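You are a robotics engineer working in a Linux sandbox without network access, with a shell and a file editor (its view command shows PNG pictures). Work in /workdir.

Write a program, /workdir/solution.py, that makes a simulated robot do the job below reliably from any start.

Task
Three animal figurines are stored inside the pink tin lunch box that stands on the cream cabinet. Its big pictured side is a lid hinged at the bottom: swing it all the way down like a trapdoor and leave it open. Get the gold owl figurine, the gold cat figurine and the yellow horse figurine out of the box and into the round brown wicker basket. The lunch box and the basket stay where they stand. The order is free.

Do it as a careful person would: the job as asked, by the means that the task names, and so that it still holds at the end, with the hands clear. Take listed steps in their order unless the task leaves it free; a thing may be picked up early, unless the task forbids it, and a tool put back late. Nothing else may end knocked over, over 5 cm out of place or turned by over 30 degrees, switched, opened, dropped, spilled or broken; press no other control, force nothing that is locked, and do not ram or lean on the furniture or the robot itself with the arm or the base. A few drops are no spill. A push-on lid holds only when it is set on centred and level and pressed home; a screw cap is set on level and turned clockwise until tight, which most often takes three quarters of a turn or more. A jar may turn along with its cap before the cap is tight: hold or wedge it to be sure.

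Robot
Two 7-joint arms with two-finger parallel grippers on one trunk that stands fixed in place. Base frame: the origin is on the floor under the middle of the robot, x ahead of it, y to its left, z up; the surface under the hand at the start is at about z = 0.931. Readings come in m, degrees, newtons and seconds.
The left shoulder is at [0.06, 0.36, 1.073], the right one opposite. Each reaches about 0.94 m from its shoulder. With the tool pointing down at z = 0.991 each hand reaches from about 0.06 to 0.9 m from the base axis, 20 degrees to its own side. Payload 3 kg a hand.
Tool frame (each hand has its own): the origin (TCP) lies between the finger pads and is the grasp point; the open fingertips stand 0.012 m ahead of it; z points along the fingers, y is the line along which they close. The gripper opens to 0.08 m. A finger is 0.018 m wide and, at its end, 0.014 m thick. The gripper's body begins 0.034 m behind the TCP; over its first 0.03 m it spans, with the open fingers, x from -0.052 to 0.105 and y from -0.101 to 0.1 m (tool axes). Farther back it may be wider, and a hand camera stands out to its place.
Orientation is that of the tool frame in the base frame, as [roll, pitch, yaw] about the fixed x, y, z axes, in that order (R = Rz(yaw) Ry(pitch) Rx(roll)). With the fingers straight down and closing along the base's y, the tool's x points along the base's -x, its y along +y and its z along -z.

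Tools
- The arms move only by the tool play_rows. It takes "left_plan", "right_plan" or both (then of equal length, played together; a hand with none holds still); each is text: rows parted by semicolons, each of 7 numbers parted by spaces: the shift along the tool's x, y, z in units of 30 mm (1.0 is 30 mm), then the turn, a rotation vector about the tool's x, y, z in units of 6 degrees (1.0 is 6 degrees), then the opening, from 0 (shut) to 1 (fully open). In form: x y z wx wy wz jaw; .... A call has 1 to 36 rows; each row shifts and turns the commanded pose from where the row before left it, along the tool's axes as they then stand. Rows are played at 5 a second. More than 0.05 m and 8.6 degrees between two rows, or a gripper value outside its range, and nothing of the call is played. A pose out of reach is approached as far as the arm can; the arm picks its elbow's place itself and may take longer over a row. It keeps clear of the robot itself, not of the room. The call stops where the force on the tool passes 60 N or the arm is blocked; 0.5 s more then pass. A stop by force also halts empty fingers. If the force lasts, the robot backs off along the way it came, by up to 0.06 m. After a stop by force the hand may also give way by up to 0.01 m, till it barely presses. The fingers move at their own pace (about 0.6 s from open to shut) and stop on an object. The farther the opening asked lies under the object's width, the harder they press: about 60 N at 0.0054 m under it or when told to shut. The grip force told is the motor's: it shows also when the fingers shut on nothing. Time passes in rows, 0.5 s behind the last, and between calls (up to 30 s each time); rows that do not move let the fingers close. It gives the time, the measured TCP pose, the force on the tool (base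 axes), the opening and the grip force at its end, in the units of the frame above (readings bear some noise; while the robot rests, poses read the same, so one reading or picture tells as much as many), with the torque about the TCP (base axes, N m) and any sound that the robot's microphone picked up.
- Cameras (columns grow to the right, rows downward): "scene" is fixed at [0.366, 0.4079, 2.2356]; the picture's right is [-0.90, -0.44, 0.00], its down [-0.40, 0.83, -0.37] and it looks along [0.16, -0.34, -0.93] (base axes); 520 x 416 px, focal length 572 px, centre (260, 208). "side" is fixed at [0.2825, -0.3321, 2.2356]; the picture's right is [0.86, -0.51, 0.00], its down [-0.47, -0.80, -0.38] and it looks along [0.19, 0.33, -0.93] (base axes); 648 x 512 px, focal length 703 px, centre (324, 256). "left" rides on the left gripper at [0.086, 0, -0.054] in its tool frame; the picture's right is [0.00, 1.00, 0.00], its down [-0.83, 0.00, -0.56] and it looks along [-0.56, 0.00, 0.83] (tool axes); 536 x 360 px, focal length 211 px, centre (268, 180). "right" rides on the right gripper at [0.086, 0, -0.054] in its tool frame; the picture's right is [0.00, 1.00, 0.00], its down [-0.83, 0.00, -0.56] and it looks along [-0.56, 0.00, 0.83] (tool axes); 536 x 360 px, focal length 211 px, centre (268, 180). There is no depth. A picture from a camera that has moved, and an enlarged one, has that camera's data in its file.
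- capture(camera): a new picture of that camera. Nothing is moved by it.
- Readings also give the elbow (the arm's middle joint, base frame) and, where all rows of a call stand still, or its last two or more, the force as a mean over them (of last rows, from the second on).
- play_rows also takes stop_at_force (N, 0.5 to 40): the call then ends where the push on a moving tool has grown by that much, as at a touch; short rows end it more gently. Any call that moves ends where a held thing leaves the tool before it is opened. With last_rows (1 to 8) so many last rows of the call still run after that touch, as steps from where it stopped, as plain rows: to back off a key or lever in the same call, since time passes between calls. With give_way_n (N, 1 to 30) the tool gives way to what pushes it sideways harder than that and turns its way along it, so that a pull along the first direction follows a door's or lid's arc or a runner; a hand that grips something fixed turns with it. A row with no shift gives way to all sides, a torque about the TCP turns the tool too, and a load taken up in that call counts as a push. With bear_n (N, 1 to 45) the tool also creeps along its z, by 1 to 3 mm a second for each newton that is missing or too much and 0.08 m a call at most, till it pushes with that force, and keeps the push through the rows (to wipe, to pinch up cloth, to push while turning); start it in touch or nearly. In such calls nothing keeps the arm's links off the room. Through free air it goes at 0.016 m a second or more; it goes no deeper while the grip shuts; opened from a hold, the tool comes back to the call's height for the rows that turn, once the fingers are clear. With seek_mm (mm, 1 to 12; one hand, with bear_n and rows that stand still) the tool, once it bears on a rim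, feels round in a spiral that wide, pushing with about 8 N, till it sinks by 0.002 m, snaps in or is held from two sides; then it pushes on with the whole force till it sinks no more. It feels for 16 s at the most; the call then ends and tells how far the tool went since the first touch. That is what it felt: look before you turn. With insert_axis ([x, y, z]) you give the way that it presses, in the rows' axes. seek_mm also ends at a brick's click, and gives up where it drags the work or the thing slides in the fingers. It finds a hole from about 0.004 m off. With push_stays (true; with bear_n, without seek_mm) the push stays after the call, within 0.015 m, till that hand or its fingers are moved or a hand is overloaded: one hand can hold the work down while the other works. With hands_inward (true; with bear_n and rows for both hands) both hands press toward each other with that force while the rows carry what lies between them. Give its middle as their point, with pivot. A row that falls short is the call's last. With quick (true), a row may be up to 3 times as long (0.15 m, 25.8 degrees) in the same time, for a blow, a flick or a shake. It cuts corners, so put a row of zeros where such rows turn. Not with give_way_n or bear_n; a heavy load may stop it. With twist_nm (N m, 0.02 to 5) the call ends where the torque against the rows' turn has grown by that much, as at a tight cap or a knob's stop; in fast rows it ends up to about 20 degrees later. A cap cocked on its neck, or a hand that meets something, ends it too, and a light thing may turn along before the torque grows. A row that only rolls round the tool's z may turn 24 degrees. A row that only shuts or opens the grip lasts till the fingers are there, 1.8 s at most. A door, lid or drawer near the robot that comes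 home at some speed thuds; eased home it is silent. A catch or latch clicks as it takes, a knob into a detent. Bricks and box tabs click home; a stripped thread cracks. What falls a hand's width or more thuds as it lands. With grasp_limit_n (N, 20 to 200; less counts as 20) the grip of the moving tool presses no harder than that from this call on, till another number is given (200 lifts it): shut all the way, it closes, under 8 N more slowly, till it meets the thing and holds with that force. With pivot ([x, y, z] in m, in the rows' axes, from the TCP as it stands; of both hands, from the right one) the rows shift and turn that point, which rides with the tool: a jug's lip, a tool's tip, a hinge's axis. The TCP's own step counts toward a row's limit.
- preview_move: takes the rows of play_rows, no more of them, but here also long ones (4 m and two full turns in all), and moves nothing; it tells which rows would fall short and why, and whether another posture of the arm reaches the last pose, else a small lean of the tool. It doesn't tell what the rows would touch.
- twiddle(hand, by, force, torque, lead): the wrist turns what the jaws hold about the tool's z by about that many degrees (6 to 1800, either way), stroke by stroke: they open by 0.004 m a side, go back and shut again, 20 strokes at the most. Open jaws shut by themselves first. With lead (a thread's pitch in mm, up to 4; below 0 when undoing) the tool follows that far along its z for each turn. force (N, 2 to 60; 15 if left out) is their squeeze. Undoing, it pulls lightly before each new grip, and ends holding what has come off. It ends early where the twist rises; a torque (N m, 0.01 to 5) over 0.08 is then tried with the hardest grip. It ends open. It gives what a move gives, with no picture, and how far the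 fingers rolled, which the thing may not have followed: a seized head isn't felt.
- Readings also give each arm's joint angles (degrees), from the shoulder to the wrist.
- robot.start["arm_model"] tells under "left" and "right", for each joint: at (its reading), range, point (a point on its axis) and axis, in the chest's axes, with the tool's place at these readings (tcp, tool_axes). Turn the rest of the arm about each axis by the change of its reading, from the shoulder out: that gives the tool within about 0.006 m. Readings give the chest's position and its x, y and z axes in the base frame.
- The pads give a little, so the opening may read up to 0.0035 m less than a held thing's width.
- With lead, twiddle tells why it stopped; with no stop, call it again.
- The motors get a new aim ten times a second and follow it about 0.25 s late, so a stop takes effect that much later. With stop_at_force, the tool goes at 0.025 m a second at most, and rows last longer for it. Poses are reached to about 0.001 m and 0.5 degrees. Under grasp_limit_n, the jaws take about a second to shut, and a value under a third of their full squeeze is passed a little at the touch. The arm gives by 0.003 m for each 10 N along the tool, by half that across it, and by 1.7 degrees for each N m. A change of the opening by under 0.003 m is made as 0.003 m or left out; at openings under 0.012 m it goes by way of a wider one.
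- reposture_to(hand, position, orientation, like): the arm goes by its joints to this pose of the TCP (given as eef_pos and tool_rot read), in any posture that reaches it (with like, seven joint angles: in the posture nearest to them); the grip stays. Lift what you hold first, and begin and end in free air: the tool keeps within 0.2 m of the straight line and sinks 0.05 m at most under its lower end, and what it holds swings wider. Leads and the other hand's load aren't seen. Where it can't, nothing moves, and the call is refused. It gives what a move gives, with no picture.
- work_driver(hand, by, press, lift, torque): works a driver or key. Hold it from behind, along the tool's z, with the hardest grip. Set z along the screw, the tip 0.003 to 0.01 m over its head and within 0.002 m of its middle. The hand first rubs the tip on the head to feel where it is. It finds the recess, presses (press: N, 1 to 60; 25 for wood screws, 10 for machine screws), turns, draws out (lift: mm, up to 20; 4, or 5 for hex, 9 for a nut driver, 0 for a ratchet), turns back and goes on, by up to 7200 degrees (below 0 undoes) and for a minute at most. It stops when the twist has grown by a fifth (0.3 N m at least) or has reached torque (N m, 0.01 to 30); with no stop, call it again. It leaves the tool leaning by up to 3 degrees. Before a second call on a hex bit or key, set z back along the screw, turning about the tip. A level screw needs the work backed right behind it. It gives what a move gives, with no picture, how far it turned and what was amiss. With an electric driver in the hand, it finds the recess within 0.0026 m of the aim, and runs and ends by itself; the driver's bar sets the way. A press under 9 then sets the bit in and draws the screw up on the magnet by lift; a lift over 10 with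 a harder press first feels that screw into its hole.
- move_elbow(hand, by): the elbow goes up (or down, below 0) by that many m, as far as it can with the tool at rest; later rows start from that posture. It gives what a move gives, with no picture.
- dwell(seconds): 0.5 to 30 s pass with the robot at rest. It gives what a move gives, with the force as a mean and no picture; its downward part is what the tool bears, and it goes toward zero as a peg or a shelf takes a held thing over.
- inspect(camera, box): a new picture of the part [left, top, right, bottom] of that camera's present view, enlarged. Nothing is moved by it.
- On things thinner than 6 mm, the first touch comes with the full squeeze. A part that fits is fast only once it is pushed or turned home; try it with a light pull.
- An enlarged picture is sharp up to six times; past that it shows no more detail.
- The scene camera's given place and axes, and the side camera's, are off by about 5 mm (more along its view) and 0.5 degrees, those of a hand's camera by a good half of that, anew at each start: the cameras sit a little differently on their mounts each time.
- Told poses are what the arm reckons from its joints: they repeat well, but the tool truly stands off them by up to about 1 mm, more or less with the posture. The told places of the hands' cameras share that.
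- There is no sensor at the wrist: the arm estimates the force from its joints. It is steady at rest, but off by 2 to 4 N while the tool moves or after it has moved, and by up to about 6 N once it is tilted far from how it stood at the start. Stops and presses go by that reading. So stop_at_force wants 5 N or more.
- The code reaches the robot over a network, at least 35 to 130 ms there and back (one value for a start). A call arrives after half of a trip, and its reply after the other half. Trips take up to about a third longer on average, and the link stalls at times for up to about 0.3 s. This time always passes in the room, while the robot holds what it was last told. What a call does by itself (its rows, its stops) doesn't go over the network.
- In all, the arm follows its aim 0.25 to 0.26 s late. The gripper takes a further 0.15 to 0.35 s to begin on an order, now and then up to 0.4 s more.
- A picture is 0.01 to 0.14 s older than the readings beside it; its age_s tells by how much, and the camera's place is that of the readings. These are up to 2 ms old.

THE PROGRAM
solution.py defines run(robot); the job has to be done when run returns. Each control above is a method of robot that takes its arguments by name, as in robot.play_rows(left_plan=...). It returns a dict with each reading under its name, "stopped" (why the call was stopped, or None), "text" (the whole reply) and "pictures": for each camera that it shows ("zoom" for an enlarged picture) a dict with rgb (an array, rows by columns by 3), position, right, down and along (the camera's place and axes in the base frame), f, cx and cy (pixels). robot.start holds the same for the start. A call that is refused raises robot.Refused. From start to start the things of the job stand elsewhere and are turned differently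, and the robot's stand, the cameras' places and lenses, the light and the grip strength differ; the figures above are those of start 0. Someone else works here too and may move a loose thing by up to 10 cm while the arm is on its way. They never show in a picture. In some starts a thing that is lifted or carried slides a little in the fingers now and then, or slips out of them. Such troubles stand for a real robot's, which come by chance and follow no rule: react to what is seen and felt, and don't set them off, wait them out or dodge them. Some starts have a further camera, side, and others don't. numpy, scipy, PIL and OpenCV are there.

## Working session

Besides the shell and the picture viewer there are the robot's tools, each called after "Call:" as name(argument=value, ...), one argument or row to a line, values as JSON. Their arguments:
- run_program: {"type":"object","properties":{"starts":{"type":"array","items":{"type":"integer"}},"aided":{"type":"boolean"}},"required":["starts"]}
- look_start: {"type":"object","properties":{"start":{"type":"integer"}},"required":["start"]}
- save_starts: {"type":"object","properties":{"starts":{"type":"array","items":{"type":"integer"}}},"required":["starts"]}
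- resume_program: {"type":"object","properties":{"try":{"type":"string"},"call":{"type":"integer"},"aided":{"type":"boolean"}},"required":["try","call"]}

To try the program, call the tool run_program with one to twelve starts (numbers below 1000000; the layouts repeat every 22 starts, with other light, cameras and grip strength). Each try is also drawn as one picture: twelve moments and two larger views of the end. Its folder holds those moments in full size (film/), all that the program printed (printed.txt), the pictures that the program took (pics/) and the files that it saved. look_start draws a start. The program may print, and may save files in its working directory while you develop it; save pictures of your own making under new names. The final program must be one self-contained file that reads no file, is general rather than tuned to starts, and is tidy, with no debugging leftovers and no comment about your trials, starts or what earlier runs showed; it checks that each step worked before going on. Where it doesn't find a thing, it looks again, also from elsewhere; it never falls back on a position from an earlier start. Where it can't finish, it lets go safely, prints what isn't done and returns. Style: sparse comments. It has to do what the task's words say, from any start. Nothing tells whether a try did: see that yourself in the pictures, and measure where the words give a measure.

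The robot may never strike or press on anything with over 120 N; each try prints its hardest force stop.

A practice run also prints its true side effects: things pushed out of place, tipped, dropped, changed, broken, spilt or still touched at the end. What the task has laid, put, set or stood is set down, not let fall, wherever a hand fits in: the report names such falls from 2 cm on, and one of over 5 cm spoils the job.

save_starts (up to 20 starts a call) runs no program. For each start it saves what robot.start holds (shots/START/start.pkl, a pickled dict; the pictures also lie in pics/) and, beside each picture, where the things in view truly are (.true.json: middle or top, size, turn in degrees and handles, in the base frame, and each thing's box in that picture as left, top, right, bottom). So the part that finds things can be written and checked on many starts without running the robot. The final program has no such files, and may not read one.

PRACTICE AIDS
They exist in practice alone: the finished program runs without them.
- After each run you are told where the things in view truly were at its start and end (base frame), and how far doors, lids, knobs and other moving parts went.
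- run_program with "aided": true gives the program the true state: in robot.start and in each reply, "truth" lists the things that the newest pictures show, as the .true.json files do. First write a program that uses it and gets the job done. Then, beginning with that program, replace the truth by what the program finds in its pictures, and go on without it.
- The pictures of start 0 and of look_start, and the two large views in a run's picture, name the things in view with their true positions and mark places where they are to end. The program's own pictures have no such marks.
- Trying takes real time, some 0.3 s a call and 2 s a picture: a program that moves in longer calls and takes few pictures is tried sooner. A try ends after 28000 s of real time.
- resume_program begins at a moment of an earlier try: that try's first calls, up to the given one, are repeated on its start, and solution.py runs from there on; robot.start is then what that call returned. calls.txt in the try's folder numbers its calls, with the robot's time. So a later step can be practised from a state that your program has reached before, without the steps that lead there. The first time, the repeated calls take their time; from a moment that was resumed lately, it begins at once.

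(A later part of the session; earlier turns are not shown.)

Call:
save_starts(
  starts=[1019,1020,1021,1022,1023,1024,1025,1026,1027,1028,1029,1030,1031,1032,1033,1034,1035,1036,1037,1038],
)

```text
shots/1019: start.pkl, pics/000_scene.true.json, pics/000_right.true.json, pics/000_left.true.json, pics/000_side.true.json
shots/1020: start.pkl, pics/000_scene.true.json, pics/000_right.true.json, pics/000_left.true.json, pics/000_side.true.json
shots/1021: start.pkl, pics/000_scene.true.json, pics/000_right.true.json, pics/000_left.true.json, pics/000_side.true.json
shots/1022: start.pkl, pics/000_scene.true.json, pics/000_right.true.json, pics/000_left.true.json, pics/000_side.true.json
shots/1023: start.pkl, pics/000_scene.true.json, pics/000_right.true.json, pics/000_left.true.json, pics/000_side.true.json
shots/1024: start.pkl, pics/000_scene.true.json, pics/000_right.true.json, pics/000_left.true.json, pics/000_side.true.json
shots/1025: start.pkl, pics/000_scene.true.json, pics/000_right.true.json, pics/000_left.true.json, pics/000_side.true.json
shots/1026: start.pkl, pics/000_scene.true.json, pics/000_right.true.json, pics/000_left.true.json, pics/000_side.true.json
shots/1027: start.pkl, pics/000_scene.true.json, pics/000_right.true.json, pics/000_left.true.json, pics/000_side.true.json
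shots/1028: start.pkl, pics/000_scene.true.json, pics/000_right.true.json, pics/000_left.true.json, pics/000_side.true.json
shots/1029: start.pkl, pics/000_scene.true.json, pics/000_right.true.json, pics/000_left.true.json, pics/000_side.true.json
shots/1030: start.pkl, pics/000_scene.true.json, pics/000_right.true.json, pics/000_left.true.json, pics/000_side.true.json
shots/1031: start.pkl, pics/000_scene.true.json, pics/000_right.true.json, pics/000_left.true.json, pics/000_side.true.json
shots/1032: start.pkl, pics/000_scene.true.json, pics/000_right.true.json, pics/000_left.true.json, pics/000_side.true.json
shots/1033: start.pkl, pics/000_scene.true.json, pics/000_right.true.json, pics/000_left.true.json, pics/000_side.true.json
shots/1034: start.pkl, pics/000_scene.true.json, pics/000_right.true.json, pics/000_left.true.json, pics/000_side.true.json
shots/1035: start.pkl, pics/000_scene.true.json, pics/000_right.true.json, pics/000_left.true.json, pics/000_side.true.json
shots/1036: start.pkl, pics/000_scene.true.json, pics/000_right.true.json, pics/000_left.true.json, pics/000_side.true.json
shots/1037: start.pkl, pics/000_scene.true.json, pics/000_right.true.json, pics/000_left.true.json, pics/000_side.true.json
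shots/1038: start.pkl, pics/000_scene.true.json, pics/000_right.true.json, pics/000_left.true.json, pics/000_side.true.json
```

Call:
save_starts(
  starts=[1039,1040,1041,1042,1043,1044,1045,1046,1047,1048,1049,1050,1051,1052,1053,1054,1055,1056,1057,1058],
)

```text
shots/1039: start.pkl, pics/000_scene.true.json, pics/000_right.true.json, pics/000_left.true.json, pics/000_side.true.json
shots/1040: start.pkl, pics/000_scene.true.json, pics/000_right.true.json, pics/000_left.true.json, pics/000_side.true.json
shots/1041: start.pkl, pics/000_scene.true.json, pics/000_right.true.json, pics/000_left.true.json, pics/000_side.true.json
shots/1042: start.pkl, pics/000_scene.true.json, pics/000_right.true.json, pics/000_left.true.json, pics/000_side.true.json
shots/1043: start.pkl, pics/000_scene.true.json, pics/000_right.true.json, pics/000_left.true.json, pics/000_side.true.json
shots/1044: start.pkl, pics/000_scene.true.json, pics/000_right.true.json, pics/000_left.true.json, pics/000_side.true.json
shots/1045: start.pkl, pics/000_scene.true.json, pics/000_right.true.json, pics/000_left.true.json, pics/000_side.true.json
shots/1046: start.pkl, pics/000_scene.true.json, pics/000_right.true.json, pics/000_left.true.json, pics/000_side.true.json
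shots/1047: start.pkl, pics/000_scene.true.json, pics/000_right.true.json, pics/000_left.true.json, pics/000_side.true.json
shots/1048: start.pkl, pics/000_scene.true.json, pics/000_right.true.json, pics/000_left.true.json, pics/000_side.true.json
shots/1049: start.pkl, pics/000_scene.true.json, pics/000_right.true.json, pics/000_left.true.json, pics/000_side.true.json
shots/1050: start.pkl, pics/000_scene.true.json, pics/000_right.true.json, pics/000_left.true.json, pics/000_side.true.json
shots/1051: start.pkl, pics/000_scene.true.json, pics/000_right.true.json, pics/000_left.true.json, pics/000_side.true.json
shots/1052: start.pkl, pics/000_scene.true.json, pics/000_right.true.json, pics/000_left.true.json, pics/000_side.true.json
shots/1053: start.pkl, pics/000_scene.true.json, pics/000_right.true.json, pics/000_left.true.json, pics/000_side.true.json
shots/1054: start.pkl, pics/000_scene.true.json, pics/000_right.true.json, pics/000_left.true.json, pics/000_side.true.json
shots/1055: start.pkl, pics/000_scene.true.json, pics/000_right.true.json, pics/000_left.true.json, pics/000_side.true.json
shots/1056: start.pkl, pics/000_scene.true.json, pics/000_right.true.json, pics/000_left.true.json, pics/000_side.true.json
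shots/1057: start.pkl, pics/000_scene.true.json, pics/000_right.true.json, pics/000_left.true.json, pics/000_side.true.json
shots/1058: start.pkl, pics/000_scene.true.json, pics/000_right.true.json, pics/000_left.true.json, pics/000_side.true.json
```

Call:
save_starts(
  starts=[1059,1060,1061,1062,1063,1064,1065,1066,1067,1068,1069,1070,1071,1072,1073,1074,1075,1076,1077,1078],
)

```text
shots/1059: start.pkl, pics/000_scene.true.json, pics/000_right.true.json, pics/000_left.true.json, pics/000_side.true.json
shots/1060: start.pkl, pics/000_scene.true.json, pics/000_right.true.json, pics/000_left.true.json, pics/000_side.true.json
shots/1061: start.pkl, pics/000_scene.true.json, pics/000_right.true.json, pics/000_left.true.json, pics/000_side.true.json
shots/1062: start.pkl, pics/000_scene.true.json, pics/000_right.true.json, pics/000_left.true.json, pics/000_side.true.json
shots/1063: start.pkl, pics/000_scene.true.json, pics/000_right.true.json, pics/000_left.true.json, pics/000_side.true.json
shots/1064: start.pkl, pics/000_scene.true.json, pics/000_right.true.json, pics/000_left.true.json, pics/000_side.true.json
shots/1065: start.pkl, pics/000_scene.true.json, pics/000_right.true.json, pics/000_left.true.json, pics/000_side.true.json
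shots/1066: start.pkl, pics/000_scene.true.json, pics/000_right.true.json, pics/000_left.true.json, pics/000_side.true.json
shots/1067: start.pkl, pics/000_scene.true.json, pics/000_right.true.json, pics/000_left.true.json, pics/000_side.true.json
shots/1068: start.pkl, pics/000_scene.true.json, pics/000_right.true.json, pics/000_left.true.json, pics/000_side.true.json
shots/1069: start.pkl, pics/000_scene.true.json, pics/000_right.true.json, pics/000_left.true.json, pics/000_side.true.json
shots/1070: start.pkl, pics/000_scene.true.json, pics/000_right.true.json, pics/000_left.true.json, pics/000_side.true.json
shots/1071: start.pkl, pics/000_scene.true.json, pics/000_right.true.json, pics/000_left.true.json, pics/000_side.true.json
shots/1072: start.pkl, pics/000_scene.true.json, pics/000_right.true.json, pics/000_left.true.json, pics/000_side.true.json
shots/1073: start.pkl, pics/000_scene.true.json, pics/000_right.true.json, pics/000_left.true.json, pics/000_side.true.json
shots/1074: start.pkl, pics/000_scene.true.json, pics/000_right.true.json, pics/000_left.true.json, pics/000_side.true.json
shots/1075: start.pkl, pics/000_scene.true.json, pics/000_right.true.json, pics/000_left.true.json, pics/000_side.true.json
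shots/1076: start.pkl, pics/000_scene.true.json, pics/000_right.true.json, pics/000_left.true.json, pics/000_side.true.json
shots/1077: start.pkl, pics/000_scene.true.json, pics/000_right.true.json, pics/000_left.true.json, pics/000_side.true.json
shots/1078: start.pkl, pics/000_scene.true.json, pics/000_right.true.json, pics/000_left.true.json, pics/000_side.true.json
```

Call:
save_starts(
  starts=[1079,1080,1081,1082,1083,1084,1085,1086,1087,1088,1089,1090,1091,1092,1093,1094,1095,1096,1097,1098],
)

```text
shots/1079: start.pkl, pics/000_scene.true.json, pics/000_right.true.json, pics/000_left.true.json, pics/000_side.true.json
shots/1080: start.pkl, pics/000_scene.true.json, pics/000_right.true.json, pics/000_left.true.json, pics/000_side.true.json
shots/1081: start.pkl, pics/000_scene.true.json, pics/000_right.true.json, pics/000_left.true.json, pics/000_side.true.json
shots/1082: start.pkl, pics/000_scene.true.json, pics/000_right.true.json, pics/000_left.true.json, pics/000_side.true.json
shots/1083: start.pkl, pics/000_scene.true.json, pics/000_right.true.json, pics/000_left.true.json, pics/000_side.true.json
shots/1084: start.pkl, pics/000_scene.true.json, pics/000_right.true.json, pics/000_left.true.json, pics/000_side.true.json
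shots/1085: start.pkl, pics/000_scene.true.json, pics/000_right.true.json, pics/000_left.true.json, pics/000_side.true.json
shots/1086: start.pkl, pics/000_scene.true.json, pics/000_right.true.json, pics/000_left.true.json, pics/000_side.true.json
shots/1087: start.pkl, pics/000_scene.true.json, pics/000_right.true.json, pics/000_left.true.json, pics/000_side.true.json
shots/1088: start.pkl, pics/000_scene.true.json, pics/000_right.true.json, pics/000_left.true.json, pics/000_side.true.json
shots/1089: start.pkl, pics/000_scene.true.json, pics/000_right.true.json, pics/000_left.true.json, pics/000_side.true.json
shots/1090: start.pkl, pics/000_scene.true.json, pics/000_right.true.json, pics/000_left.true.json, pics/000_side.true.json
shots/1091: start.pkl, pics/000_scene.true.json, pics/000_right.true.json, pics/000_left.true.json, pics/000_side.true.json
shots/1092: start.pkl, pics/000_scene.true.json, pics/000_right.true.json, pics/000_left.true.json, pics/000_side.true.json
shots/1093: start.pkl, pics/000_scene.true.json, pics/000_right.true.json, pics/000_left.true.json, pics/000_side.true.json
shots/1094: start.pkl, pics/000_scene.true.json, pics/000_right.true.json, pics/000_left.true.json, pics/000_side.true.json
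shots/1095: start.pkl, pics/000_scene.true.json, pics/000_right.true.json, pics/000_left.true.json, pics/000_side.true.json
shots/1096: start.pkl, pics/000_scene.true.json, pics/000_right.true.json, pics/000_left.true.json, pics/000_side.true.json
shots/1097: start.pkl, pics/000_scene.true.json, pics/000_right.true.json, pics/000_left.true.json, pics/000_side.true.json
shots/1098: start.pkl, pics/000_scene.true.json, pics/000_right.true.json, pics/000_left.true.json, pics/000_side.true.json
```

Call:
save_starts(
  starts=[1099,1100,1101,1102,1103,1104,1105,1106,1107,1108,1109,1110,1111,1112,1113,1114,1115,1116,1117,1118],
)

```text
shots/1099: start.pkl, pics/000_scene.true.json, pics/000_right.true.json, pics/000_left.true.json, pics/000_side.true.json
shots/1100: start.pkl, pics/000_scene.true.json, pics/000_right.true.json, pics/000_left.true.json, pics/000_side.true.json
shots/1101: start.pkl, pics/000_scene.true.json, pics/000_right.true.json, pics/000_left.true.json, pics/000_side.true.json
shots/1102: start.pkl, pics/000_scene.true.json, pics/000_right.true.json, pics/000_left.true.json, pics/000_side.true.json
shots/1103: start.pkl, pics/000_scene.true.json, pics/000_right.true.json, pics/000_left.true.json, pics/000_side.true.json
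shots/1104: start.pkl, pics/000_scene.true.json, pics/000_right.true.json, pics/000_left.true.json, pics/000_side.true.json
shots/1105: start.pkl, pics/000_scene.true.json, pics/000_right.true.json, pics/000_left.true.json, pics/000_side.true.json
shots/1106: start.pkl, pics/000_scene.true.json, pics/000_right.true.json, pics/000_left.true.json, pics/000_side.true.json
shots/1107: start.pkl, pics/000_scene.true.json, pics/000_right.true.json, pics/000_left.true.json, pics/000_side.true.json
shots/1108: start.pkl, pics/000_scene.true.json, pics/000_right.true.json, pics/000_left.true.json, pics/000_side.true.json
shots/1109: start.pkl, pics/000_scene.true.json, pics/000_right.true.json, pics/000_left.true.json, pics/000_side.true.json
shots/1110: start.pkl, pics/000_scene.true.json, pics/000_right.true.json, pics/000_left.true.json, pics/000_side.true.json
shots/1111: start.pkl, pics/000_scene.true.json, pics/000_right.true.json, pics/000_left.true.json, pics/000_side.true.json
shots/1112: start.pkl, pics/000_scene.true.json, pics/000_right.true.json, pics/000_left.true.json, pics/000_side.true.json
shots/1113: start.pkl, pics/000_scene.true.json, pics/000_right.true.json, pics/000_left.true.json, pics/000_side.true.json
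shots/1114: start.pkl, pics/000_scene.true.json, pics/000_right.true.json, pics/000_left.true.json, pics/000_side.true.json
shots/1115: start.pkl, pics/000_scene.true.json, pics/000_right.true.json, pics/000_left.true.json, pics/000_side.true.json
shots/1116: start.pkl, pics/000_scene.true.json, pics/000_right.true.json, pics/000_left.true.json, pics/000_side.true.json
shots/1117: start.pkl, pics/000_scene.true.json, pics/000_right.true.json, pics/000_left.true.json, pics/000_side.true.json
shots/1118: start.pkl, pics/000_scene.true.json, pics/000_right.true.json, pics/000_left.true.json, pics/000_side.true.json
```

Call:
save_starts(
  starts=[1119,1120,1121,1122,1123,1124,1125,1126,1127,1128,1129,1130,1131,1132,1133,1134,1135,1136,1137,1138],
)

```text
shots/1119: start.pkl, pics/000_scene.true.json, pics/000_right.true.json, pics/000_left.true.json, pics/000_side.true.json
shots/1120: start.pkl, pics/000_scene.true.json, pics/000_right.true.json, pics/000_left.true.json, pics/000_side.true.json
shots/1121: start.pkl, pics/000_scene.true.json, pics/000_right.true.json, pics/000_left.true.json, pics/000_side.true.json
shots/1122: start.pkl, pics/000_scene.true.json, pics/000_right.true.json, pics/000_left.true.json, pics/000_side.true.json
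shots/1123: start.pkl, pics/000_scene.true.json, pics/000_right.true.json, pics/000_left.true.json, pics/000_side.true.json
shots/1124: start.pkl, pics/000_scene.true.json, pics/000_right.true.json, pics/000_left.true.json, pics/000_side.true.json
shots/1125: start.pkl, pics/000_scene.true.json, pics/000_right.true.json, pics/000_left.true.json, pics/000_side.true.json
shots/1126: start.pkl, pics/000_scene.true.json, pics/000_right.true.json, pics/000_left.true.json, pics/000_side.true.json
shots/1127: start.pkl, pics/000_scene.true.json, pics/000_right.true.json, pics/000_left.true.json, pics/000_side.true.json
shots/1128: start.pkl, pics/000_scene.true.json, pics/000_right.true.json, pics/000_left.true.json, pics/000_side.true.json
shots/1129: start.pkl, pics/000_scene.true.json, pics/000_right.true.json, pics/000_left.true.json, pics/000_side.true.json
shots/1130: start.pkl, pics/000_scene.true.json, pics/000_right.true.json, pics/000_left.true.json, pics/000_side.true.json
shots/1131: start.pkl, pics/000_scene.true.json, pics/000_right.true.json, pics/000_left.true.json, pics/000_side.true.json
shots/1132: start.pkl, pics/000_scene.true.json, pics/000_right.true.json, pics/000_left.true.json, pics/000_side.true.json
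shots/1133: start.pkl, pics/000_scene.true.json, pics/000_right.true.json, pics/000_left.true.json, pics/000_side.true.json
shots/1134: start.pkl, pics/000_scene.true.json, pics/000_right.true.json, pics/000_left.true.json, pics/000_side.true.json
shots/1135: start.pkl, pics/000_scene.true.json, pics/000_right.true.json, pics/000_left.true.json, pics/000_side.true.json
shots/1136: start.pkl, pics/000_scene.true.json, pics/000_right.true.json, pics/000_left.true.json, pics/000_side.true.json
shots/1137: start.pkl, pics/000_scene.true.json, pics/000_right.true.json, pics/000_left.true.json, pics/000_side.true.json
shots/1138: start.pkl, pics/000_scene.true.json, pics/000_right.true.json, pics/000_left.true.json, pics/000_side.true.json
```

Call:
save_starts(
  starts=[1139,1140,1141,1142,1143,1144,1145,1146,1147,1148,1149,1150,1151,1152,1153,1154,1155,1156,1157,1158],
)

```text
shots/1139: start.pkl, pics/000_scene.true.json, pics/000_right.true.json, pics/000_left.true.json, pics/000_side.true.json
shots/1140: start.pkl, pics/000_scene.true.json, pics/000_right.true.json, pics/000_left.true.json, pics/000_side.true.json
shots/1141: start.pkl, pics/000_scene.true.json, pics/000_right.true.json, pics/000_left.true.json, pics/000_side.true.json
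shots/1142: start.pkl, pics/000_scene.true.json, pics/000_right.true.json, pics/000_left.true.json, pics/000_side.true.json
shots/1143: start.pkl, pics/000_scene.true.json, pics/000_right.true.json, pics/000_left.true.json, pics/000_side.true.json
shots/1144: start.pkl, pics/000_scene.true.json, pics/000_right.true.json, pics/000_left.true.json, pics/000_side.true.json
shots/1145: start.pkl, pics/000_scene.true.json, pics/000_right.true.json, pics/000_left.true.json, pics/000_side.true.json
shots/1146: start.pkl, pics/000_scene.true.json, pics/000_right.true.json, pics/000_left.true.json, pics/000_side.true.json
shots/1147: start.pkl, pics/000_scene.true.json, pics/000_right.true.json, pics/000_left.true.json, pics/000_side.true.json
shots/1148: start.pkl, pics/000_scene.true.json, pics/000_right.true.json, pics/000_left.true.json, pics/000_side.true.json
shots/1149: start.pkl, pics/000_scene.true.json, pics/000_right.true.json, pics/000_left.true.json, pics/000_side.true.json
shots/1150: start.pkl, pics/000_scene.true.json, pics/000_right.true.json, pics/000_left.true.json, pics/000_side.true.json
shots/1151: start.pkl, pics/000_scene.true.json, pics/000_right.true.json, pics/000_left.true.json, pics/000_side.true.json
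shots/1152: start.pkl, pics/000_scene.true.json, pics/000_right.true.json, pics/000_left.true.json, pics/000_side.true.json
shots/1153: start.pkl, pics/000_scene.true.json, pics/000_right.true.json, pics/000_left.true.json, pics/000_side.true.json
shots/1154: start.pkl, pics/000_scene.true.json, pics/000_right.true.json, pics/000_left.true.json, pics/000_side.true.json
shots/1155: start.pkl, pics/000_scene.true.json, pics/000_right.true.json, pics/000_left.true.json, pics/000_side.true.json
shots/1156: start.pkl, pics/000_scene.true.json, pics/000_right.true.json, pics/000_left.true.json, pics/000_side.true.json
shots/1157: start.pkl, pics/000_scene.true.json, pics/000_right.true.json, pics/000_left.true.json, pics/000_side.true.json
shots/1158: start.pkl, pics/000_scene.true.json, pics/000_right.true.json, pics/000_left.true.json, pics/000_side.true.json
```

Call:
save_starts(
  starts=[1159,1160,1161,1162,1163,1164,1165,1166,1167,1168,1169,1170,1171,1172,1173,1174,1175,1176,1177,1178],
)

```text
shots/1159: start.pkl, pics/000_scene.true.json, pics/000_right.true.json, pics/000_left.true.json, pics/000_side.true.json
shots/1160: start.pkl, pics/000_scene.true.json, pics/000_right.true.json, pics/000_left.true.json, pics/000_side.true.json
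shots/1161: start.pkl, pics/000_scene.true.json, pics/000_right.true.json, pics/000_left.true.json, pics/000_side.true.json
shots/1162: start.pkl, pics/000_scene.true.json, pics/000_right.true.json, pics/000_left.true.json, pics/000_side.true.json
shots/1163: start.pkl, pics/000_scene.true.json, pics/000_right.true.json, pics/000_left.true.json, pics/000_side.true.json
shots/1164: start.pkl, pics/000_scene.true.json, pics/000_right.true.json, pics/000_left.true.json, pics/000_side.true.json
shots/1165: start.pkl, pics/000_scene.true.json, pics/000_right.true.json, pics/000_left.true.json, pics/000_side.true.json
shots/1166: start.pkl, pics/000_scene.true.json, pics/000_right.true.json, pics/000_left.true.json, pics/000_side.true.json
shots/1167: start.pkl, pics/000_scene.true.json, pics/000_right.true.json, pics/000_left.true.json, pics/000_side.true.json
shots/1168: start.pkl, pics/000_scene.true.json, pics/000_right.true.json, pics/000_left.true.json, pics/000_side.true.json
shots/1169: start.pkl, pics/000_scene.true.json, pics/000_right.true.json, pics/000_left.true.json, pics/000_side.true.json
shots/1170: start.pkl, pics/000_scene.true.json, pics/000_right.true.json, pics/000_left.true.json, pics/000_side.true.json
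shots/1171: start.pkl, pics/000_scene.true.json, pics/000_right.true.json, pics/000_left.true.json, pics/000_side.true.json
shots/1172: start.pkl, pics/000_scene.true.json, pics/000_right.true.json, pics/000_left.true.json, pics/000_side.true.json
shots/1173: start.pkl, pics/000_scene.true.json, pics/000_right.true.json, pics/000_left.true.json, pics/000_side.true.json
shots/1174: start.pkl, pics/000_scene.true.json, pics/000_right.true.json, pics/000_left.true.json, pics/000_side.true.json
shots/1175: start.pkl, pics/000_scene.true.json, pics/000_right.true.json, pics/000_left.true.json, pics/000_side.true.json
shots/1176: start.pkl, pics/000_scene.true.json, pics/000_right.true.json, pics/000_left.true.json, pics/000_side.true.json
shots/1177: start.pkl, pics/000_scene.true.json, pics/000_right.true.json, pics/000_left.true.json, pics/000_side.true.json
shots/1178: start.pkl, pics/000_scene.true.json, pics/000_right.true.json, pics/000_left.true.json, pics/000_side.true.json
```

```bash
cd /workdir; ls; ls dev; wc -l dev/p*.py; cat build.sh; cat dev/t35.py; cat dev/rep.sh
```

```text
__pycache__
bak
build.sh
dev
mont.py
pics
runs
shots
solution.py
start0
summ.py
v
after.py
aid_common.py
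aid_job.py
base0.py
e1.py
e2.py
ed.py
errs.py
grips.py
harness.py
moves.py
offs.py
p1_geometry.py
p2_arm.py
p3_room.py
p4_rig.py
p5_plan.py
p6_sight.py
p7_watch.py
p8_job.py
pics.py
real_runs.json
rep.sh
shelf.py
show.py
summ.sh
t1.py
t10.py
t11.py
t12.py
t13.py
t14.py
t15.py
t16.py
t17.py
t18.py
t19.py
t2.py
t20.py
t21.py
t22.py
t23.py
t24.py
t25.py
t26.py
t27.py
t28.py
t29.py
t3.py
t30.py
t31.py
t32.py
t33.py
t34.py
t35.py
t36.py
t37.py
t37s.py
t38.py
t3b.py
t4.py
t5.py
t6.py
t7.py
t8.py
t9.py
track.py
util.py
x_bold.py
x_close.py
x_depth.py
x_early.py
x_lid.py
x_noside.py
x_push.py
x_resume.py
x_roll.py
x_slid.py
x_tip.py
   158 dev/p1_geometry.py
   136 dev/p2_arm.py
   314 dev/p3_room.py
   213 dev/p4_rig.py
   458 dev/p5_plan.py
   422 dev/p6_sight.py
   247 dev/p7_watch.py
   228 dev/p8_job.py
    15 dev/pics.py
  2191 total
#!/bin/bash
# ./build.sh [dev|<extra dev files>]
cd /workdir; cat dev/p[0-9]*.py > solution.py
if [ -n "$1" ]; then cat dev/aid_common.py dev/harness.py >> solution.py; for x in "$@"; do [ "$x" != dev ] && cat dev/$x.py >> solution.py; done; fi
python -c "import ast;ast.parse(open('solution.py').read())" && wc -l solution.py
"far survey on saved starts (ints) and run folders (str); usage: t35.py EXPR [noside] ; prints one line each"
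from util import *
import time
def source(s):
    if isinstance(s,int):
        S=load_start(s); return S,dict(S['pictures']),s
    k=int(s.split('start')[1])
    if os.path.exists(f'/workdir/runs/{s}/data.pkl'):
        D=pickle.load(open(f'/workdir/runs/{s}/data.pkl','rb'))[:4]; pics={}
        for d in D:
            if d['cam'] not in pics and norm(d['q']['left']-D[0]['q']['left'])+norm(d['q']['right']-D[0]['q']['right'])<2: d['pic']['rgb']=cv2.imdecode(d['pic']['rgb'],1); pics[d['cam']]=d['pic']
        S=dict(load_start(0)); S.update(rig_of(D[0]).state); S['pictures']=pics; return S,pics,k
def setup(s,noside=False):
    S,pics,k=source(s)
    if noside: pics.pop('side',None); S['pictures']=pics
    rig=rig_at(S); rig.robot=FakeRobot(S); rig.call=lambda c,camera=None,**kw:{'pictures':{'zoom':pics[camera]}}
    w=Watch(rig); return w,[w.look(c) for c in w.lenses],true_room(load_truth(k))
RUNS=json.load(open('/workdir/dev/real_runs.json'))
SHOTS=sorted(int(d) for d in os.listdir('/workdir/shots'))
if __name__=='__main__':
  for s in eval(sys.argv[1]):
    t0=time.process_time(); w,far,t=setup(s,len(sys.argv)>2); fits=[]; old=w.take_box
    def tb(f,v,l): fits.append(max(f,key=MERIT)); return old(f,v,l)
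    w.take_box=tb; r=w.room; out=''
    try:
        w.find_box(far); e=box_err(r.box,t.box); out+=' box %.0f'%norm(e[:2])+' BADBOX'*int(norm(e[:2])>20 or abs(e[3])>4)
        w.find_furniture(far); e=99 if r.shelf is None else 1000*to_local(t.shelf,r.shelf[:3,3])[:2]; out+=' shelf %s'%np.round(e)+' BADSHELF'*int(np.max(e)>15 or np.min(e)<-35)
        e=1000*(np.array(r.edges)-t.edges); out+=' edges %s'%e.round()+' BADEDGE'*int(np.abs(e).max()>30)
        w.find_basket(far,0.25); e=1000*norm((r.basket.foot-t.basket.foot)[:2]); out+=' basket %.0f'%e+' BADBASKET'*int(e>15)
    except Trouble as e: out+=' TROUBLE %s'%e
    print(s,'share %.2f n %d'%(fits[-1].share,fits[-1].count) if fits else 'share 0 n 0',out,'%.1fs'%(time.process_time()-t0),flush=True)
cat "$@" | wc -l; grep -h 'BAD\|TROUBLE\|Error' "$@" | cut -c1-130; cat "$@" | sort -k3,3 | head -4 | cut -c1-34;  cat "$@" | sort -n -k5,5 | head -3 | cut -c1-34
```

```bash
cd /workdir; cat dev/p6_sight.py | sed -n 1,430p
```

```text
# ---------------------------------------------------------------- pictures

CAMERAS = ("scene", "side", *HANDS)
MERIT = attrgetter("merit")
WIDE, NARROW = (0.025, 0.018, 0.012, 0.008), (0.008, 0.005, 0.003, 0.002)
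MEDIUM = (0.012, *NARROW)
TO_TONES = np.array([[1 / 3, 1 / 3, 1 / 3], [1, -1, 0], [0, -1, 1]], np.float32).T


def ramp(value, no, yes):
    """Runs from -1 at no to 1 at yes."""
    return np.clip(2 * (value - no) / (yes - no) - 1, -1, 1)


def sample(image, pixels):
    spots = np.clip(pixels, -99, 9999).astype(np.float32).reshape(len(pixels), -1, 2)
    return cv2.remap(image, spots, None, cv2.INTER_LINEAR).reshape(pixels.shape[:-1] + image.shape[2:])


def lattice(frame, xs, ys):
    return to_world(frame, np.stack(np.meshgrid(xs, ys, 0.0, indexing="ij"), -1)[:, :, 0])


def camera_frame(picture):
    return aim(picture["position"], np.array(picture["along"]), np.array(picture["right"]))


class View:
    """A picture as tones: the logarithms of brightness, red over green and blue over green."""

    def __init__(self, camera, picture, robot_balls):
        self.index = CAMERAS.index(camera)
        self.told = camera_frame(picture)
        self.frame = self.told
        self.focal, self.centre = picture["f"], np.array([picture["cx"], picture["cy"]]) - 0.5
        rgb = cv2.GaussianBlur(np.asarray(picture["rgb"], np.float32), (0, 0), 0.8)
        self.glare = (rgb.max(-1) > 250).astype(np.float32)
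        self.tones, self.plain = np.log(rgb + 12) @ TO_TONES, (rgb + 12) @ TO_TONES
        away = robot_balls[:, :3] - self.eye
        cover = np.sqrt(excess(norm(away) ** 2, robot_balls[:, 3] ** 2))
        free = (self.rays(4) @ away.T < cover).all(-1)
        self.free = cv2.resize(free.astype(np.float32), rgb.shape[1::-1], interpolation=cv2.INTER_NEAREST)

    @property
    def eye(self):
        return self.frame[:3, 3]

    def corrected(self, offset):
        return self.told @ pose(offset[:3], turn(offset[3:], 1))

    def rays(self, step):
        rows, columns = self.tones.shape[:2]
        pixels = np.stack(np.meshgrid(np.arange(0, columns, step), np.arange(0, rows, step)), -1) + (step - 1) / 2
        flat = (pixels - self.centre) / self.focal
        return unit(np.dstack([flat, np.ones(flat.shape[:2])])) @ self.frame[:3, :3].T

    def project(self, points, frame=None):
        local = to_local(self.frame if frame is None else frame, points)
        return self.centre + self.focal * local[..., :2] / np.maximum(local[..., 2:], 1e-4)

    def pixels_per_metre(self, points):
        return self.focal / np.maximum(to_local(self.frame, points)[..., 2], 0.02)

    def commonest_tone(self, points):
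        """The commonest of the brighter tones at the points; None if few of them are in sight."""
        pixels = self.project(points.reshape(-1, 3))
        tones = sample(self.tones, pixels)[sample(self.free * (1 - self.glare), pixels) > 0.99]
        if len(tones) < 40:
            return None
        tones = tones[tones[:, 0] > np.percentile(tones[:, 0], 95) - 0.4]
        tones = tones[::1 + len(tones) // 400]
        alike = norm((tones[:, None] - tones) / (0.25, 0.03, 0.03)) < 1
        return tones[alike[alike.sum(1).argmax()]].mean(0)

    def find_edges(self, strokes, span):
        """Looks across each stroke for an edge. Gives the normals, the distances in pixels, and which had one."""
        ends = self.project(strokes)
        along = unit(ends[:, 1] - ends[:, 0])
        normals = along[:, ::-1] * (1, -1)
        reach = np.maximum(span * self.pixels_per_metre(strokes[:, 0]), 3)[:, None]
        share = np.linspace(-1, 1, 49)
        spots = (ends[:, None, :1] + (reach * share)[..., None, None] * normals[:, None, None]
                 + np.linspace(-3, 3, 4)[:, None] * along[:, None, None])
        step = (np.maximum(reach / 24, 1) * normals)[:, None, None]
        ahead, behind = sample(self.plain, spots + step).mean(2), sample(self.plain, spots - step).mean(2)
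        contrast = norm((ahead - behind) * (1, 2, 2)) / ahead[..., :1].mean(1).clip(12)
        peaks = (contrast == ndimage.maximum_filter1d(contrast, 3, axis=1)) & (np.abs(share) < 1) & (contrast > 0.05)
        merit = peaks * contrast / (contrast + 0.2) * np.exp(-share ** 2)
        return normals, reach[:, 0] * share[merit.argmax(1)], peaks.any(1)


def visible_strokes(thing, view, room):
    strokes, shown = thing.outline(view.eye)
    pixels = view.project(strokes[:, 0])
    inside = (pixels > 4).all(1) & (pixels < np.array(view.free.shape[::-1]) - 5).all(1)
    shown = np.flatnonzero(shown & inside & (sample(view.free, pixels) > 0.99))
    return shown[room.shows(view.eye, strokes[shown, 0])]


def in_sight(figure, views, room):
    others = room.without(figure.name)
    return all(len(visible_strokes(figure, view, others)) > 0.4 * figure.outline(view.eye)[1].sum() for view in views)


@dataclass
class Fit:
    """A thing with its covariance. If the cameras' offsets are found with it, they follow it in the covariance."""
    thing: object
    covariance: np.ndarray
    offsets: np.ndarray = None
    share: float = 0.0  # of the visible outline that met an edge
    count: int = 0

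    @property
    def merit(self):
        return self.share * self.count / (self.count + 20)


def edge_equations(prior, change, view, room, span):
    """For each visible stroke: how it moves with the unknowns, its distance to an edge, its scale, if it has one."""
    def slopes(places):
        return ((np.array(places) - view.project(strokes[:, 0])) * normals).sum(-1).T / 1e-5

    own = len(change) - (0 if prior.offsets is None else prior.offsets.size)
    slot = slice(own + 6 * view.index, own + 6 * view.index + 6)
    if prior.offsets is not None:
        view.frame = view.corrected(prior.offsets[view.index] + change[slot])
    thing = prior.thing.changed(change[:own])
    shown = visible_strokes(thing, view, room.with_thing(thing))
    jacobian = np.zeros((len(shown), len(change)))
    if not len(shown):
        return jacobian, [], [], np.zeros(0, bool)
    strokes = thing.outline(view.eye)[0][shown]
    normals, distances, found = view.find_edges(strokes, span)
    jacobian[:, :own] = slopes([view.project(prior.thing.changed(change[:own] + step).outline(view.eye)[0][shown, 0])
                                for step in 1e-5 * np.eye(own)])
    if prior.offsets is not None:
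        offset = prior.offsets[view.index] + change[slot]
        jacobian[:, slot] = slopes([view.project(strokes[:, 0], view.corrected(offset + step))
                                    for step in 1e-5 * np.eye(6)])
    return jacobian, distances, view.pixels_per_metre(strokes[:, 0]), found


def fit_edges(prior, views, room, spans, change=None):
    """Draws the outline onto the edges in the views: an iterated Kalman update with a narrowing search."""
    change = np.zeros(len(prior.covariance)) if change is None else change
    for span in spans:
        columns = zip(*(edge_equations(prior, change, view, room, span) for view in views))
        jacobian, distances, scales, found = map(np.concatenate, columns)
        if len(found) < 15:
            return replace(prior, share=0.0, count=0)
        targets = distances + jacobian @ change
        for width in (0.8, 0.5, 0.3, 0.25):
            misses = targets - jacobian @ change
            weights = found * (1 + (misses / (width * np.maximum(span * scales, 3))) ** 2) ** -2
            weights /= 1 + ((0.001 + 0.1 * span) * scales) ** 2
            information = np.linalg.inv(prior.covariance) + jacobian.T * weights @ jacobian
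            change = np.linalg.solve(information, jacobian.T * weights @ targets)
    offsets = None if prior.offsets is None else prior.offsets + change[-prior.offsets.size:].reshape(-1, 6)
    share = (found & (np.abs(misses) < 0.7 + 0.0005 * scales)).mean()
    return Fit(prior.thing.changed(change), np.linalg.inv(information), offsets, share, len(found))


def best_fit(prior, views, room, spans, tries, enough=0.85):
    """Fits from several first guesses, till one is good."""
    draws = np.random.default_rng(3).multivariate_normal(np.zeros(len(prior.covariance)), prior.covariance, tries - 1)
    best = fit_edges(prior, views, room, spans)
    for change in 0.7 * draws:
        if best.share > enough or not best.count:
            break
        best = max(best, fit_edges(prior, views, room, spans, change), key=MERIT)
    return best


def refit(thing, play, views, room):
    """Fits a thing where it was, or near by if that is clearly better."""
    fit = fit_edges(Fit(thing, play / 100), views, room, NARROW[2:]) if views else Fit(thing, play)
    if fit.count > 25 and fit.share < 0.88:
        moved = best_fit(Fit(thing, play), views, room, NARROW, 8, 0.9)
        if moved.share > fit.share + 0.08 and moved.count > 0.8 * fit.count:
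            return moved
    return fit


def spread(*sigmas):
    return np.diag(np.hstack(sigmas) ** 2)


def pink(view):
    light, red, blue = cv2.split(view.tones)
    return np.minimum(ramp(0.5 * red + blue + 0.12 * np.minimum(light, 0), 0.02, 0.1),
                      ramp(light + red, -0.9, -0.5)).clip(view.glare - 1)


def brown(view):
    light, red, blue = cv2.split(view.tones)
    return np.minimum.reduce([ramp(light, -0.45, -0.75), ramp(red, -0.05, 0.08), ramp(red + blue, 0.65, 0.45)])


def votes(views, maps, points):
    """What the views' maps say of the points, summed; a view that doesn't show a point says nothing."""
    return sum(sample(shade * view.free, view.project(points)) for view, shade in zip(views, maps))


def summits(scores, count):
    tops = np.flatnonzero(scores == ndimage.maximum_filter(scores, 7))
    return zip(*np.unravel_index(tops[np.argsort(-scores.flat[tops])[:count]], scores.shape))


def guess_boxes(views, room):
    """Places where a free-standing block of the box's size, and the lid if it is down, look pink from all sides."""
    def pinkness(yaw, height, layer):
        lid = Box.LID * (lid_down and height < 0.02)
        gaps = block_distance(patch @ turn(UP, yaw), (-depth - lid, -Box.HALF, -1), (depth, Box.HALF, 1))
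        return cv2.filter2D(layer, -1, 1 + ramp(gaps, 0.005, -0.005) - 0.5 * around)

    floor = lattice(pose(room.table * UP), np.arange(0.2, 1.2, 0.01), np.arange(-0.8, 0.8, 0.01))
    maps, last, depth = [pink(view) for view in views], room.box, (Box.BACK + 0.01) / 2
    lid_down = bool(last and last.angle > 45)
    layers = [(height, votes(views, maps, floor + height * UP)) for height in (0.01, 0.05, 0.13, 0.17)]
    patch = lattice(np.eye(4), *[np.arange(-25, 26) * 0.01] * 2)
    around = (np.abs(norm(patch) - 0.15) < 0.02) & (not lid_down)
    yaws = [yaw for yaw in range(-70, 71, 5) if not last or heading(yaw) @ last.frame[:3, 0] > 0.85]
    scores = np.array([sum(pinkness(yaw, *layer) for layer in layers) for yaw in yaws])
    if last:
        scores[:, norm(floor - last.point(depth, 0, 0)) > 0.16] = scores.min()
    for _ in range(1 if last else 5):
        k, i, j = next(summits(scores, 1))
        scores[:, norm(floor - floor[i, j]) < 0.1] = scores.min()
        frame = pose(floor[i, j] + Box.HINGE * UP - depth * heading(yaws[k]), turn(UP, yaws[k]))
        yield replace(last, frame=frame) if last else Box(frame, 1.0, 8)


def guess_baskets(views, room):
    """Places on the top where a tub of the basket's size looks brown from all sides, and what is round it doesn't."""
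    floor = lattice(pose(room.table * UP), np.arange(0.1, 1.2, 0.01), np.arange(-0.9, 0.9, 0.01))
    maps = [brown(view) for view in views]
    column = sum(votes(views, maps, floor + height * UP) for height in (0.04, 0.07, 0.095))
    radius = norm(lattice(np.eye(4), *[np.arange(-12, 13) * 0.01] * 2))
    inner, outer = radius < 0.075, (radius > 0.085) & (radius < 0.125)
    scores = cv2.filter2D(column, -1, inner / inner.sum() - 0.8 * outer / outer.sum())
    scores[(room.inland(floor) < 0) | (room.shelf_distance(floor) < 0.04) | (room.box.distance(floor) < 0.04)] = -99
    return [Basket(floor[i, j], 0.081, 0.097) for i, j in summits(scores, 3)]


def find_shelf(views, frame):
    """The near corner of the dark shelf beside the box, as a frame that is square with the box's."""
    floor = lattice(frame, np.arange(-0.6, 0.2, 0.005), np.arange(0.08, 0.55, 0.005))
    seen = np.array([votes([view], [ramp(view.tones @ (1, -3, 0), -0.6, -1)], floor) for view in views])
    dark = np.where(seen.min(0) < 0, seen.min(0), seen.max(0))
    stamp = np.zeros((41, 41))
    stamp[14:, 14:] = -1 / (27 ** 2 - 21 ** 2)
    stamp[20:, 20:] = 1 / 21 ** 2
    scores = cv2.filter2D(dark, -1, stamp, borderType=cv2.BORDER_CONSTANT)
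    spot = next(summits(scores, 1))
    if scores[spot] < 1:
        raise Astray("the shelf wasn't found")
    return pose(floor[spot], frame[:3, :3]) @ pose((-0.012, -0.006, 0))


def find_top(views, frame):
    """The front, back and right edges of the cabinet's top, in the box's frame."""
    steps = np.arange(-0.9, 0.6, 0.005)
    floor, profiles = lattice(frame, steps, steps), np.zeros((3, len(steps)))
    for view in views:
        pixels = view.project(floor)
        tones, free = sample(view.tones, pixels), (sample(view.free, pixels) > 0.99) & (steps < 0.2)
        cream = free & (norm(tones / (0.5, 0.1, 0.1)) < 1)
        for profile, (axis, way) in zip(profiles, ((0, -1), (0, 1), (1, -1))):
            step = np.minimum(norm((np.roll(tones, -2 * way, axis) - tones) * (1, 3, 3)), 0.15) ** 2
            inside = cream & np.roll(cream, 4 * way, axis)
            profile += (step * inside * np.roll(free, -2 * way, axis)).sum(1 - axis)
    beyond = [steps < -0.1, steps > Box.BACK - 0.01, steps < -0.2]
    return tuple(steps[np.argmax(profiles * beyond, 1)])


def clues(view, name, room, place):
    """Per pixel: how much it looks like the figurine, and the direction of the edge there (as a doubled angle)."""
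    size = view.free.shape[::-1]
    per_mm = view.pixels_per_metre(place) / 1000
    shrink = min(1.3 / per_mm, 1)
    tones = cv2.resize(view.tones, None, fx=shrink, fy=shrink, interpolation=cv2.INTER_AREA)
    per_mm *= shrink
    down, across = np.gradient(tones * np.float32((1, 1.5, 1.5)), axis=(0, 1))
    strength = (across ** 2 + down ** 2).sum(-1)
    edges = np.dstack([(across ** 2 - down ** 2).sum(-1), 2 * (across * down).sum(-1)]) / (strength[..., None] + 0.003)
    light, red, blue = cv2.split(tones)
    yellow = ramp(blue, -0.25, -0.5)
    green = np.minimum(ramp(red, 0, -0.1), ramp(light, -0.5, -0.8))
    if name == "owl":
        busy = np.uint8(np.clip(np.sqrt(strength) * per_mm * 2000, 0, 255))
        look = np.minimum(ramp(cv2.medianBlur(busy, 2 * int(3 + 4 * per_mm) + 1) / 2000, 0.025, 0.06), -yellow)
    else:
        look = yellow if name == "cat" else np.maximum(yellow, green)
    maps = cv2.resize(np.dstack([look, cv2.GaussianBlur(edges, (0, 0), per_mm)]).astype(np.float32), size)
    free = view.free.copy()
    for other in room.without(name).figures.values():
        for ball in other.balls():
            radius = (ball[3] + 0.001) * view.pixels_per_metre(ball[:3])
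            cv2.circle(free, view.project(ball[:3]).clip(-9999, 9999).astype(int), int(radius), 0, -1)
    return maps * free[..., None]


def likeness(figure, views, maps, shifts, room=None):
    """How well the figurine, at each of the shifts, agrees with the views."""
    total, count = np.zeros(len(shifts)), 0
    for view, seen in zip(views, maps):
        strokes, shown = figure.outline(view.eye)
        strokes = strokes[visible_strokes(figure, view, room) if room else shown]
        if len(strokes) < 20:
            continue
        ends = view.project(strokes)
        x, y = unit(ends[:, 1] - ends[:, 0]).T
        outward = np.column_stack([-y, x]) * np.maximum(0.0025 * view.pixels_per_metre(figure.middle), 2)
        pixels = view.project(strokes[:, 0] + shifts[:, None])
        on, inside, outside = (sample(seen, pixels + way * outward) for way in (0, -1, 1.5))
        core = sample(seen, view.project(figure.balls()[12:, :3] + shifts[:, None]))[..., 0].mean(1)
        total += (on[..., 1] * (y * y - x * x) - on[..., 2] * 2 * x * y
                  + 0.2 * (inside[..., 0] - outside[..., 0]) + 0.15 * core[:, None]).sum(1)
        count += len(strokes)
    return total / (count + 15)


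def stances(name, scale, upright):
    """The figurine standing or lying in all directions, on the level 0 and with its middle over the origin."""
    def laid(axes):
        figure = Figure(name, pose(np.zeros(3), axes), scale)
        balls = figure.balls()
        return figure.shifted((*-figure.middle[:2], (balls[:, 3] - balls[:, 2]).max()))

    def lying(roll):
        return min((laid(turn(EY, tilt) @ turn(UP, roll)) for tilt in range(70, 115, 3)), key=lambda f: f.middle[2])

    rolls = range(0, 360, 30 if name == "horse" else 90)
    return [laid(turn(UP, yaw) @ figure.frame[:3, :3])
            for figure in ([laid(np.eye(3))] if upright else map(lying, rolls)) for yaw in range(0, 360, 15)]


def best_shift(figure, views, maps, step):
    shifts = lattice(np.eye(4), *[np.arange(-6, 7) * step] * 2).reshape(-1, 3)
    scores = likeness(figure, views, maps, shifts)
    return scores.max(), figure.shifted(shifts[scores.argmax()])


def settled(figure, room):
    balls = figure.balls()
    return figure.shifted((room.level(balls[:, :3]) + balls[:, 3] - balls[:, 2]).max() * UP)


def tumble(guess, views, maps, room):
    """Rolls and tilts a figurine at random, in ever smaller steps, and keeps each step that fits the views better."""
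    random = np.random.default_rng(4)
    for step in np.geomspace(25, 4, 100):
        figure = settled(guess[1].changed([0, 0, 0, *random.normal(0, step, 3), 0]), room)
        guess = max(guess, best_shift(figure, views, maps, step / 10000), key=SCORE)
    return guess[1]


def variants(figure, views, maps):
    """The figurine at the sizes, heights and turns about its own axis that fit the views best."""
    tried = [Figure(figure.name, shifted(figure.frame @ pose(np.zeros(3), turn(UP, spin)), up * UP), scale)
             for scale, up, spin in product((0.96, 1, 1.04), (-0.002, 0, 0.002), range(0, 360, 15))]
    return sorted((best_shift(one, views, maps, 0.0012) for one in tried), key=SCORE)[-3:]


def refine_figure(figure, views, maps, room, play=0.006):
    """Fits the figurine to the edges near by. Returns its likeness and the figurine."""
    loose = 1 if figure.upright else 4
    covariance = spread(play, play, 0.0007 * loose, loose, loose, 15, 0.012)
    covariance[3:6, 3:6] += 200 * np.outer(figure.frame[:3, 2], figure.frame[:3, 2])
    figure = fit_edges(Fit(figure, covariance), views, room, (0.004, 0.003, 0.003, 0.002)).thing
    return likeness(figure, views, maps, np.zeros((1, 3)), room.without(figure.name))[0], figure


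def colour_heat(upright, views, maps, room, floor):
    """For each place on the floor, how much the space over it has the figurine's colour."""
    heat = 0
    for view, seen in zip(views, maps):
        shown = room.shows(view.eye, floor.reshape(-1, 3) + 0.025 * UP).reshape(floor.shape[:2])
        for height in (0.005, 0.025, 0.042, 0.06) if upright else (0.01, 0.02, 0.03):
            heat += np.maximum(sample(seen[..., 0], view.project(floor + height * UP)), -0.4) * shown
    return cv2.GaussianBlur(heat, (0, 0), 1.9)


def outline_heat(figures, views, maps, floor):
    """For each place on the floor, the best likeness of the figures when they are put there."""
    heat = np.zeros(floor.shape[:2])
    for tile in product([slice(first, first + 19) for first in range(0, len(floor), 19)], repeat=2):
        places = floor[tile].reshape(-1, 3)
        middle = places.mean(0)
        heat[tile].flat = np.max([likeness(f.shifted(middle), views, maps, places - middle) for f in figures], 0)
    return heat


def find_figure(last, views, room, around, radius):
    """Searches the surfaces round a place. Returns the best likeness and the figurine that has it."""
    name, others = last.name, room.without(last.name)
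    maps = [clues(view, name, room, around) for view in views]
    floor = lattice(pose(around), *[np.arange(-radius, radius, 0.004)] * 2)
    floor[..., 2] = room.level(floor)
    taken = (others.distance(floor + 0.025 * UP, floors=False) < 0.007) | (room.inland(floor) < -0.01)
    guesses, varied = [], []
    for upright in (True, False):
        figures = stances(name, last.scale, upright)
        # The owl mirrors what is round it and has no colour to go by.
        heat = (outline_heat(figures[:24:6 if upright else 1], views, maps, floor) if name == "owl" else
                colour_heat(upright, views, maps, others, floor))
        found = [best_shift(figure.shifted(floor[spot]), views, maps, 0.0035)
                 for spot, figure in product(summits(np.where(taken, -99, heat), 4), figures)]
        found = [best_shift(figure, views, maps, 0.002) for _, figure in sorted(found, key=SCORE)[-12:]]
        guesses += sorted(found, key=SCORE)[-3:]
        varied += variants(guesses[-1][1], views, maps)
    if norm(last.middle - around) < radius:
        guesses.append(best_shift(settled(last, room), views, maps, 0.002))
    score, best = max((refine_figure(figure, views, maps, room) for _, figure in guesses + varied), key=SCORE)
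    if score > 0.6 and best.upright:
        return score, best
    askew = max((refine_figure(tumble(guess, views, maps, room), views, maps, room) for guess in guesses[2:]),
                key=SCORE)
    return askew if askew[0] > score + 0.05 else (score, best)
```

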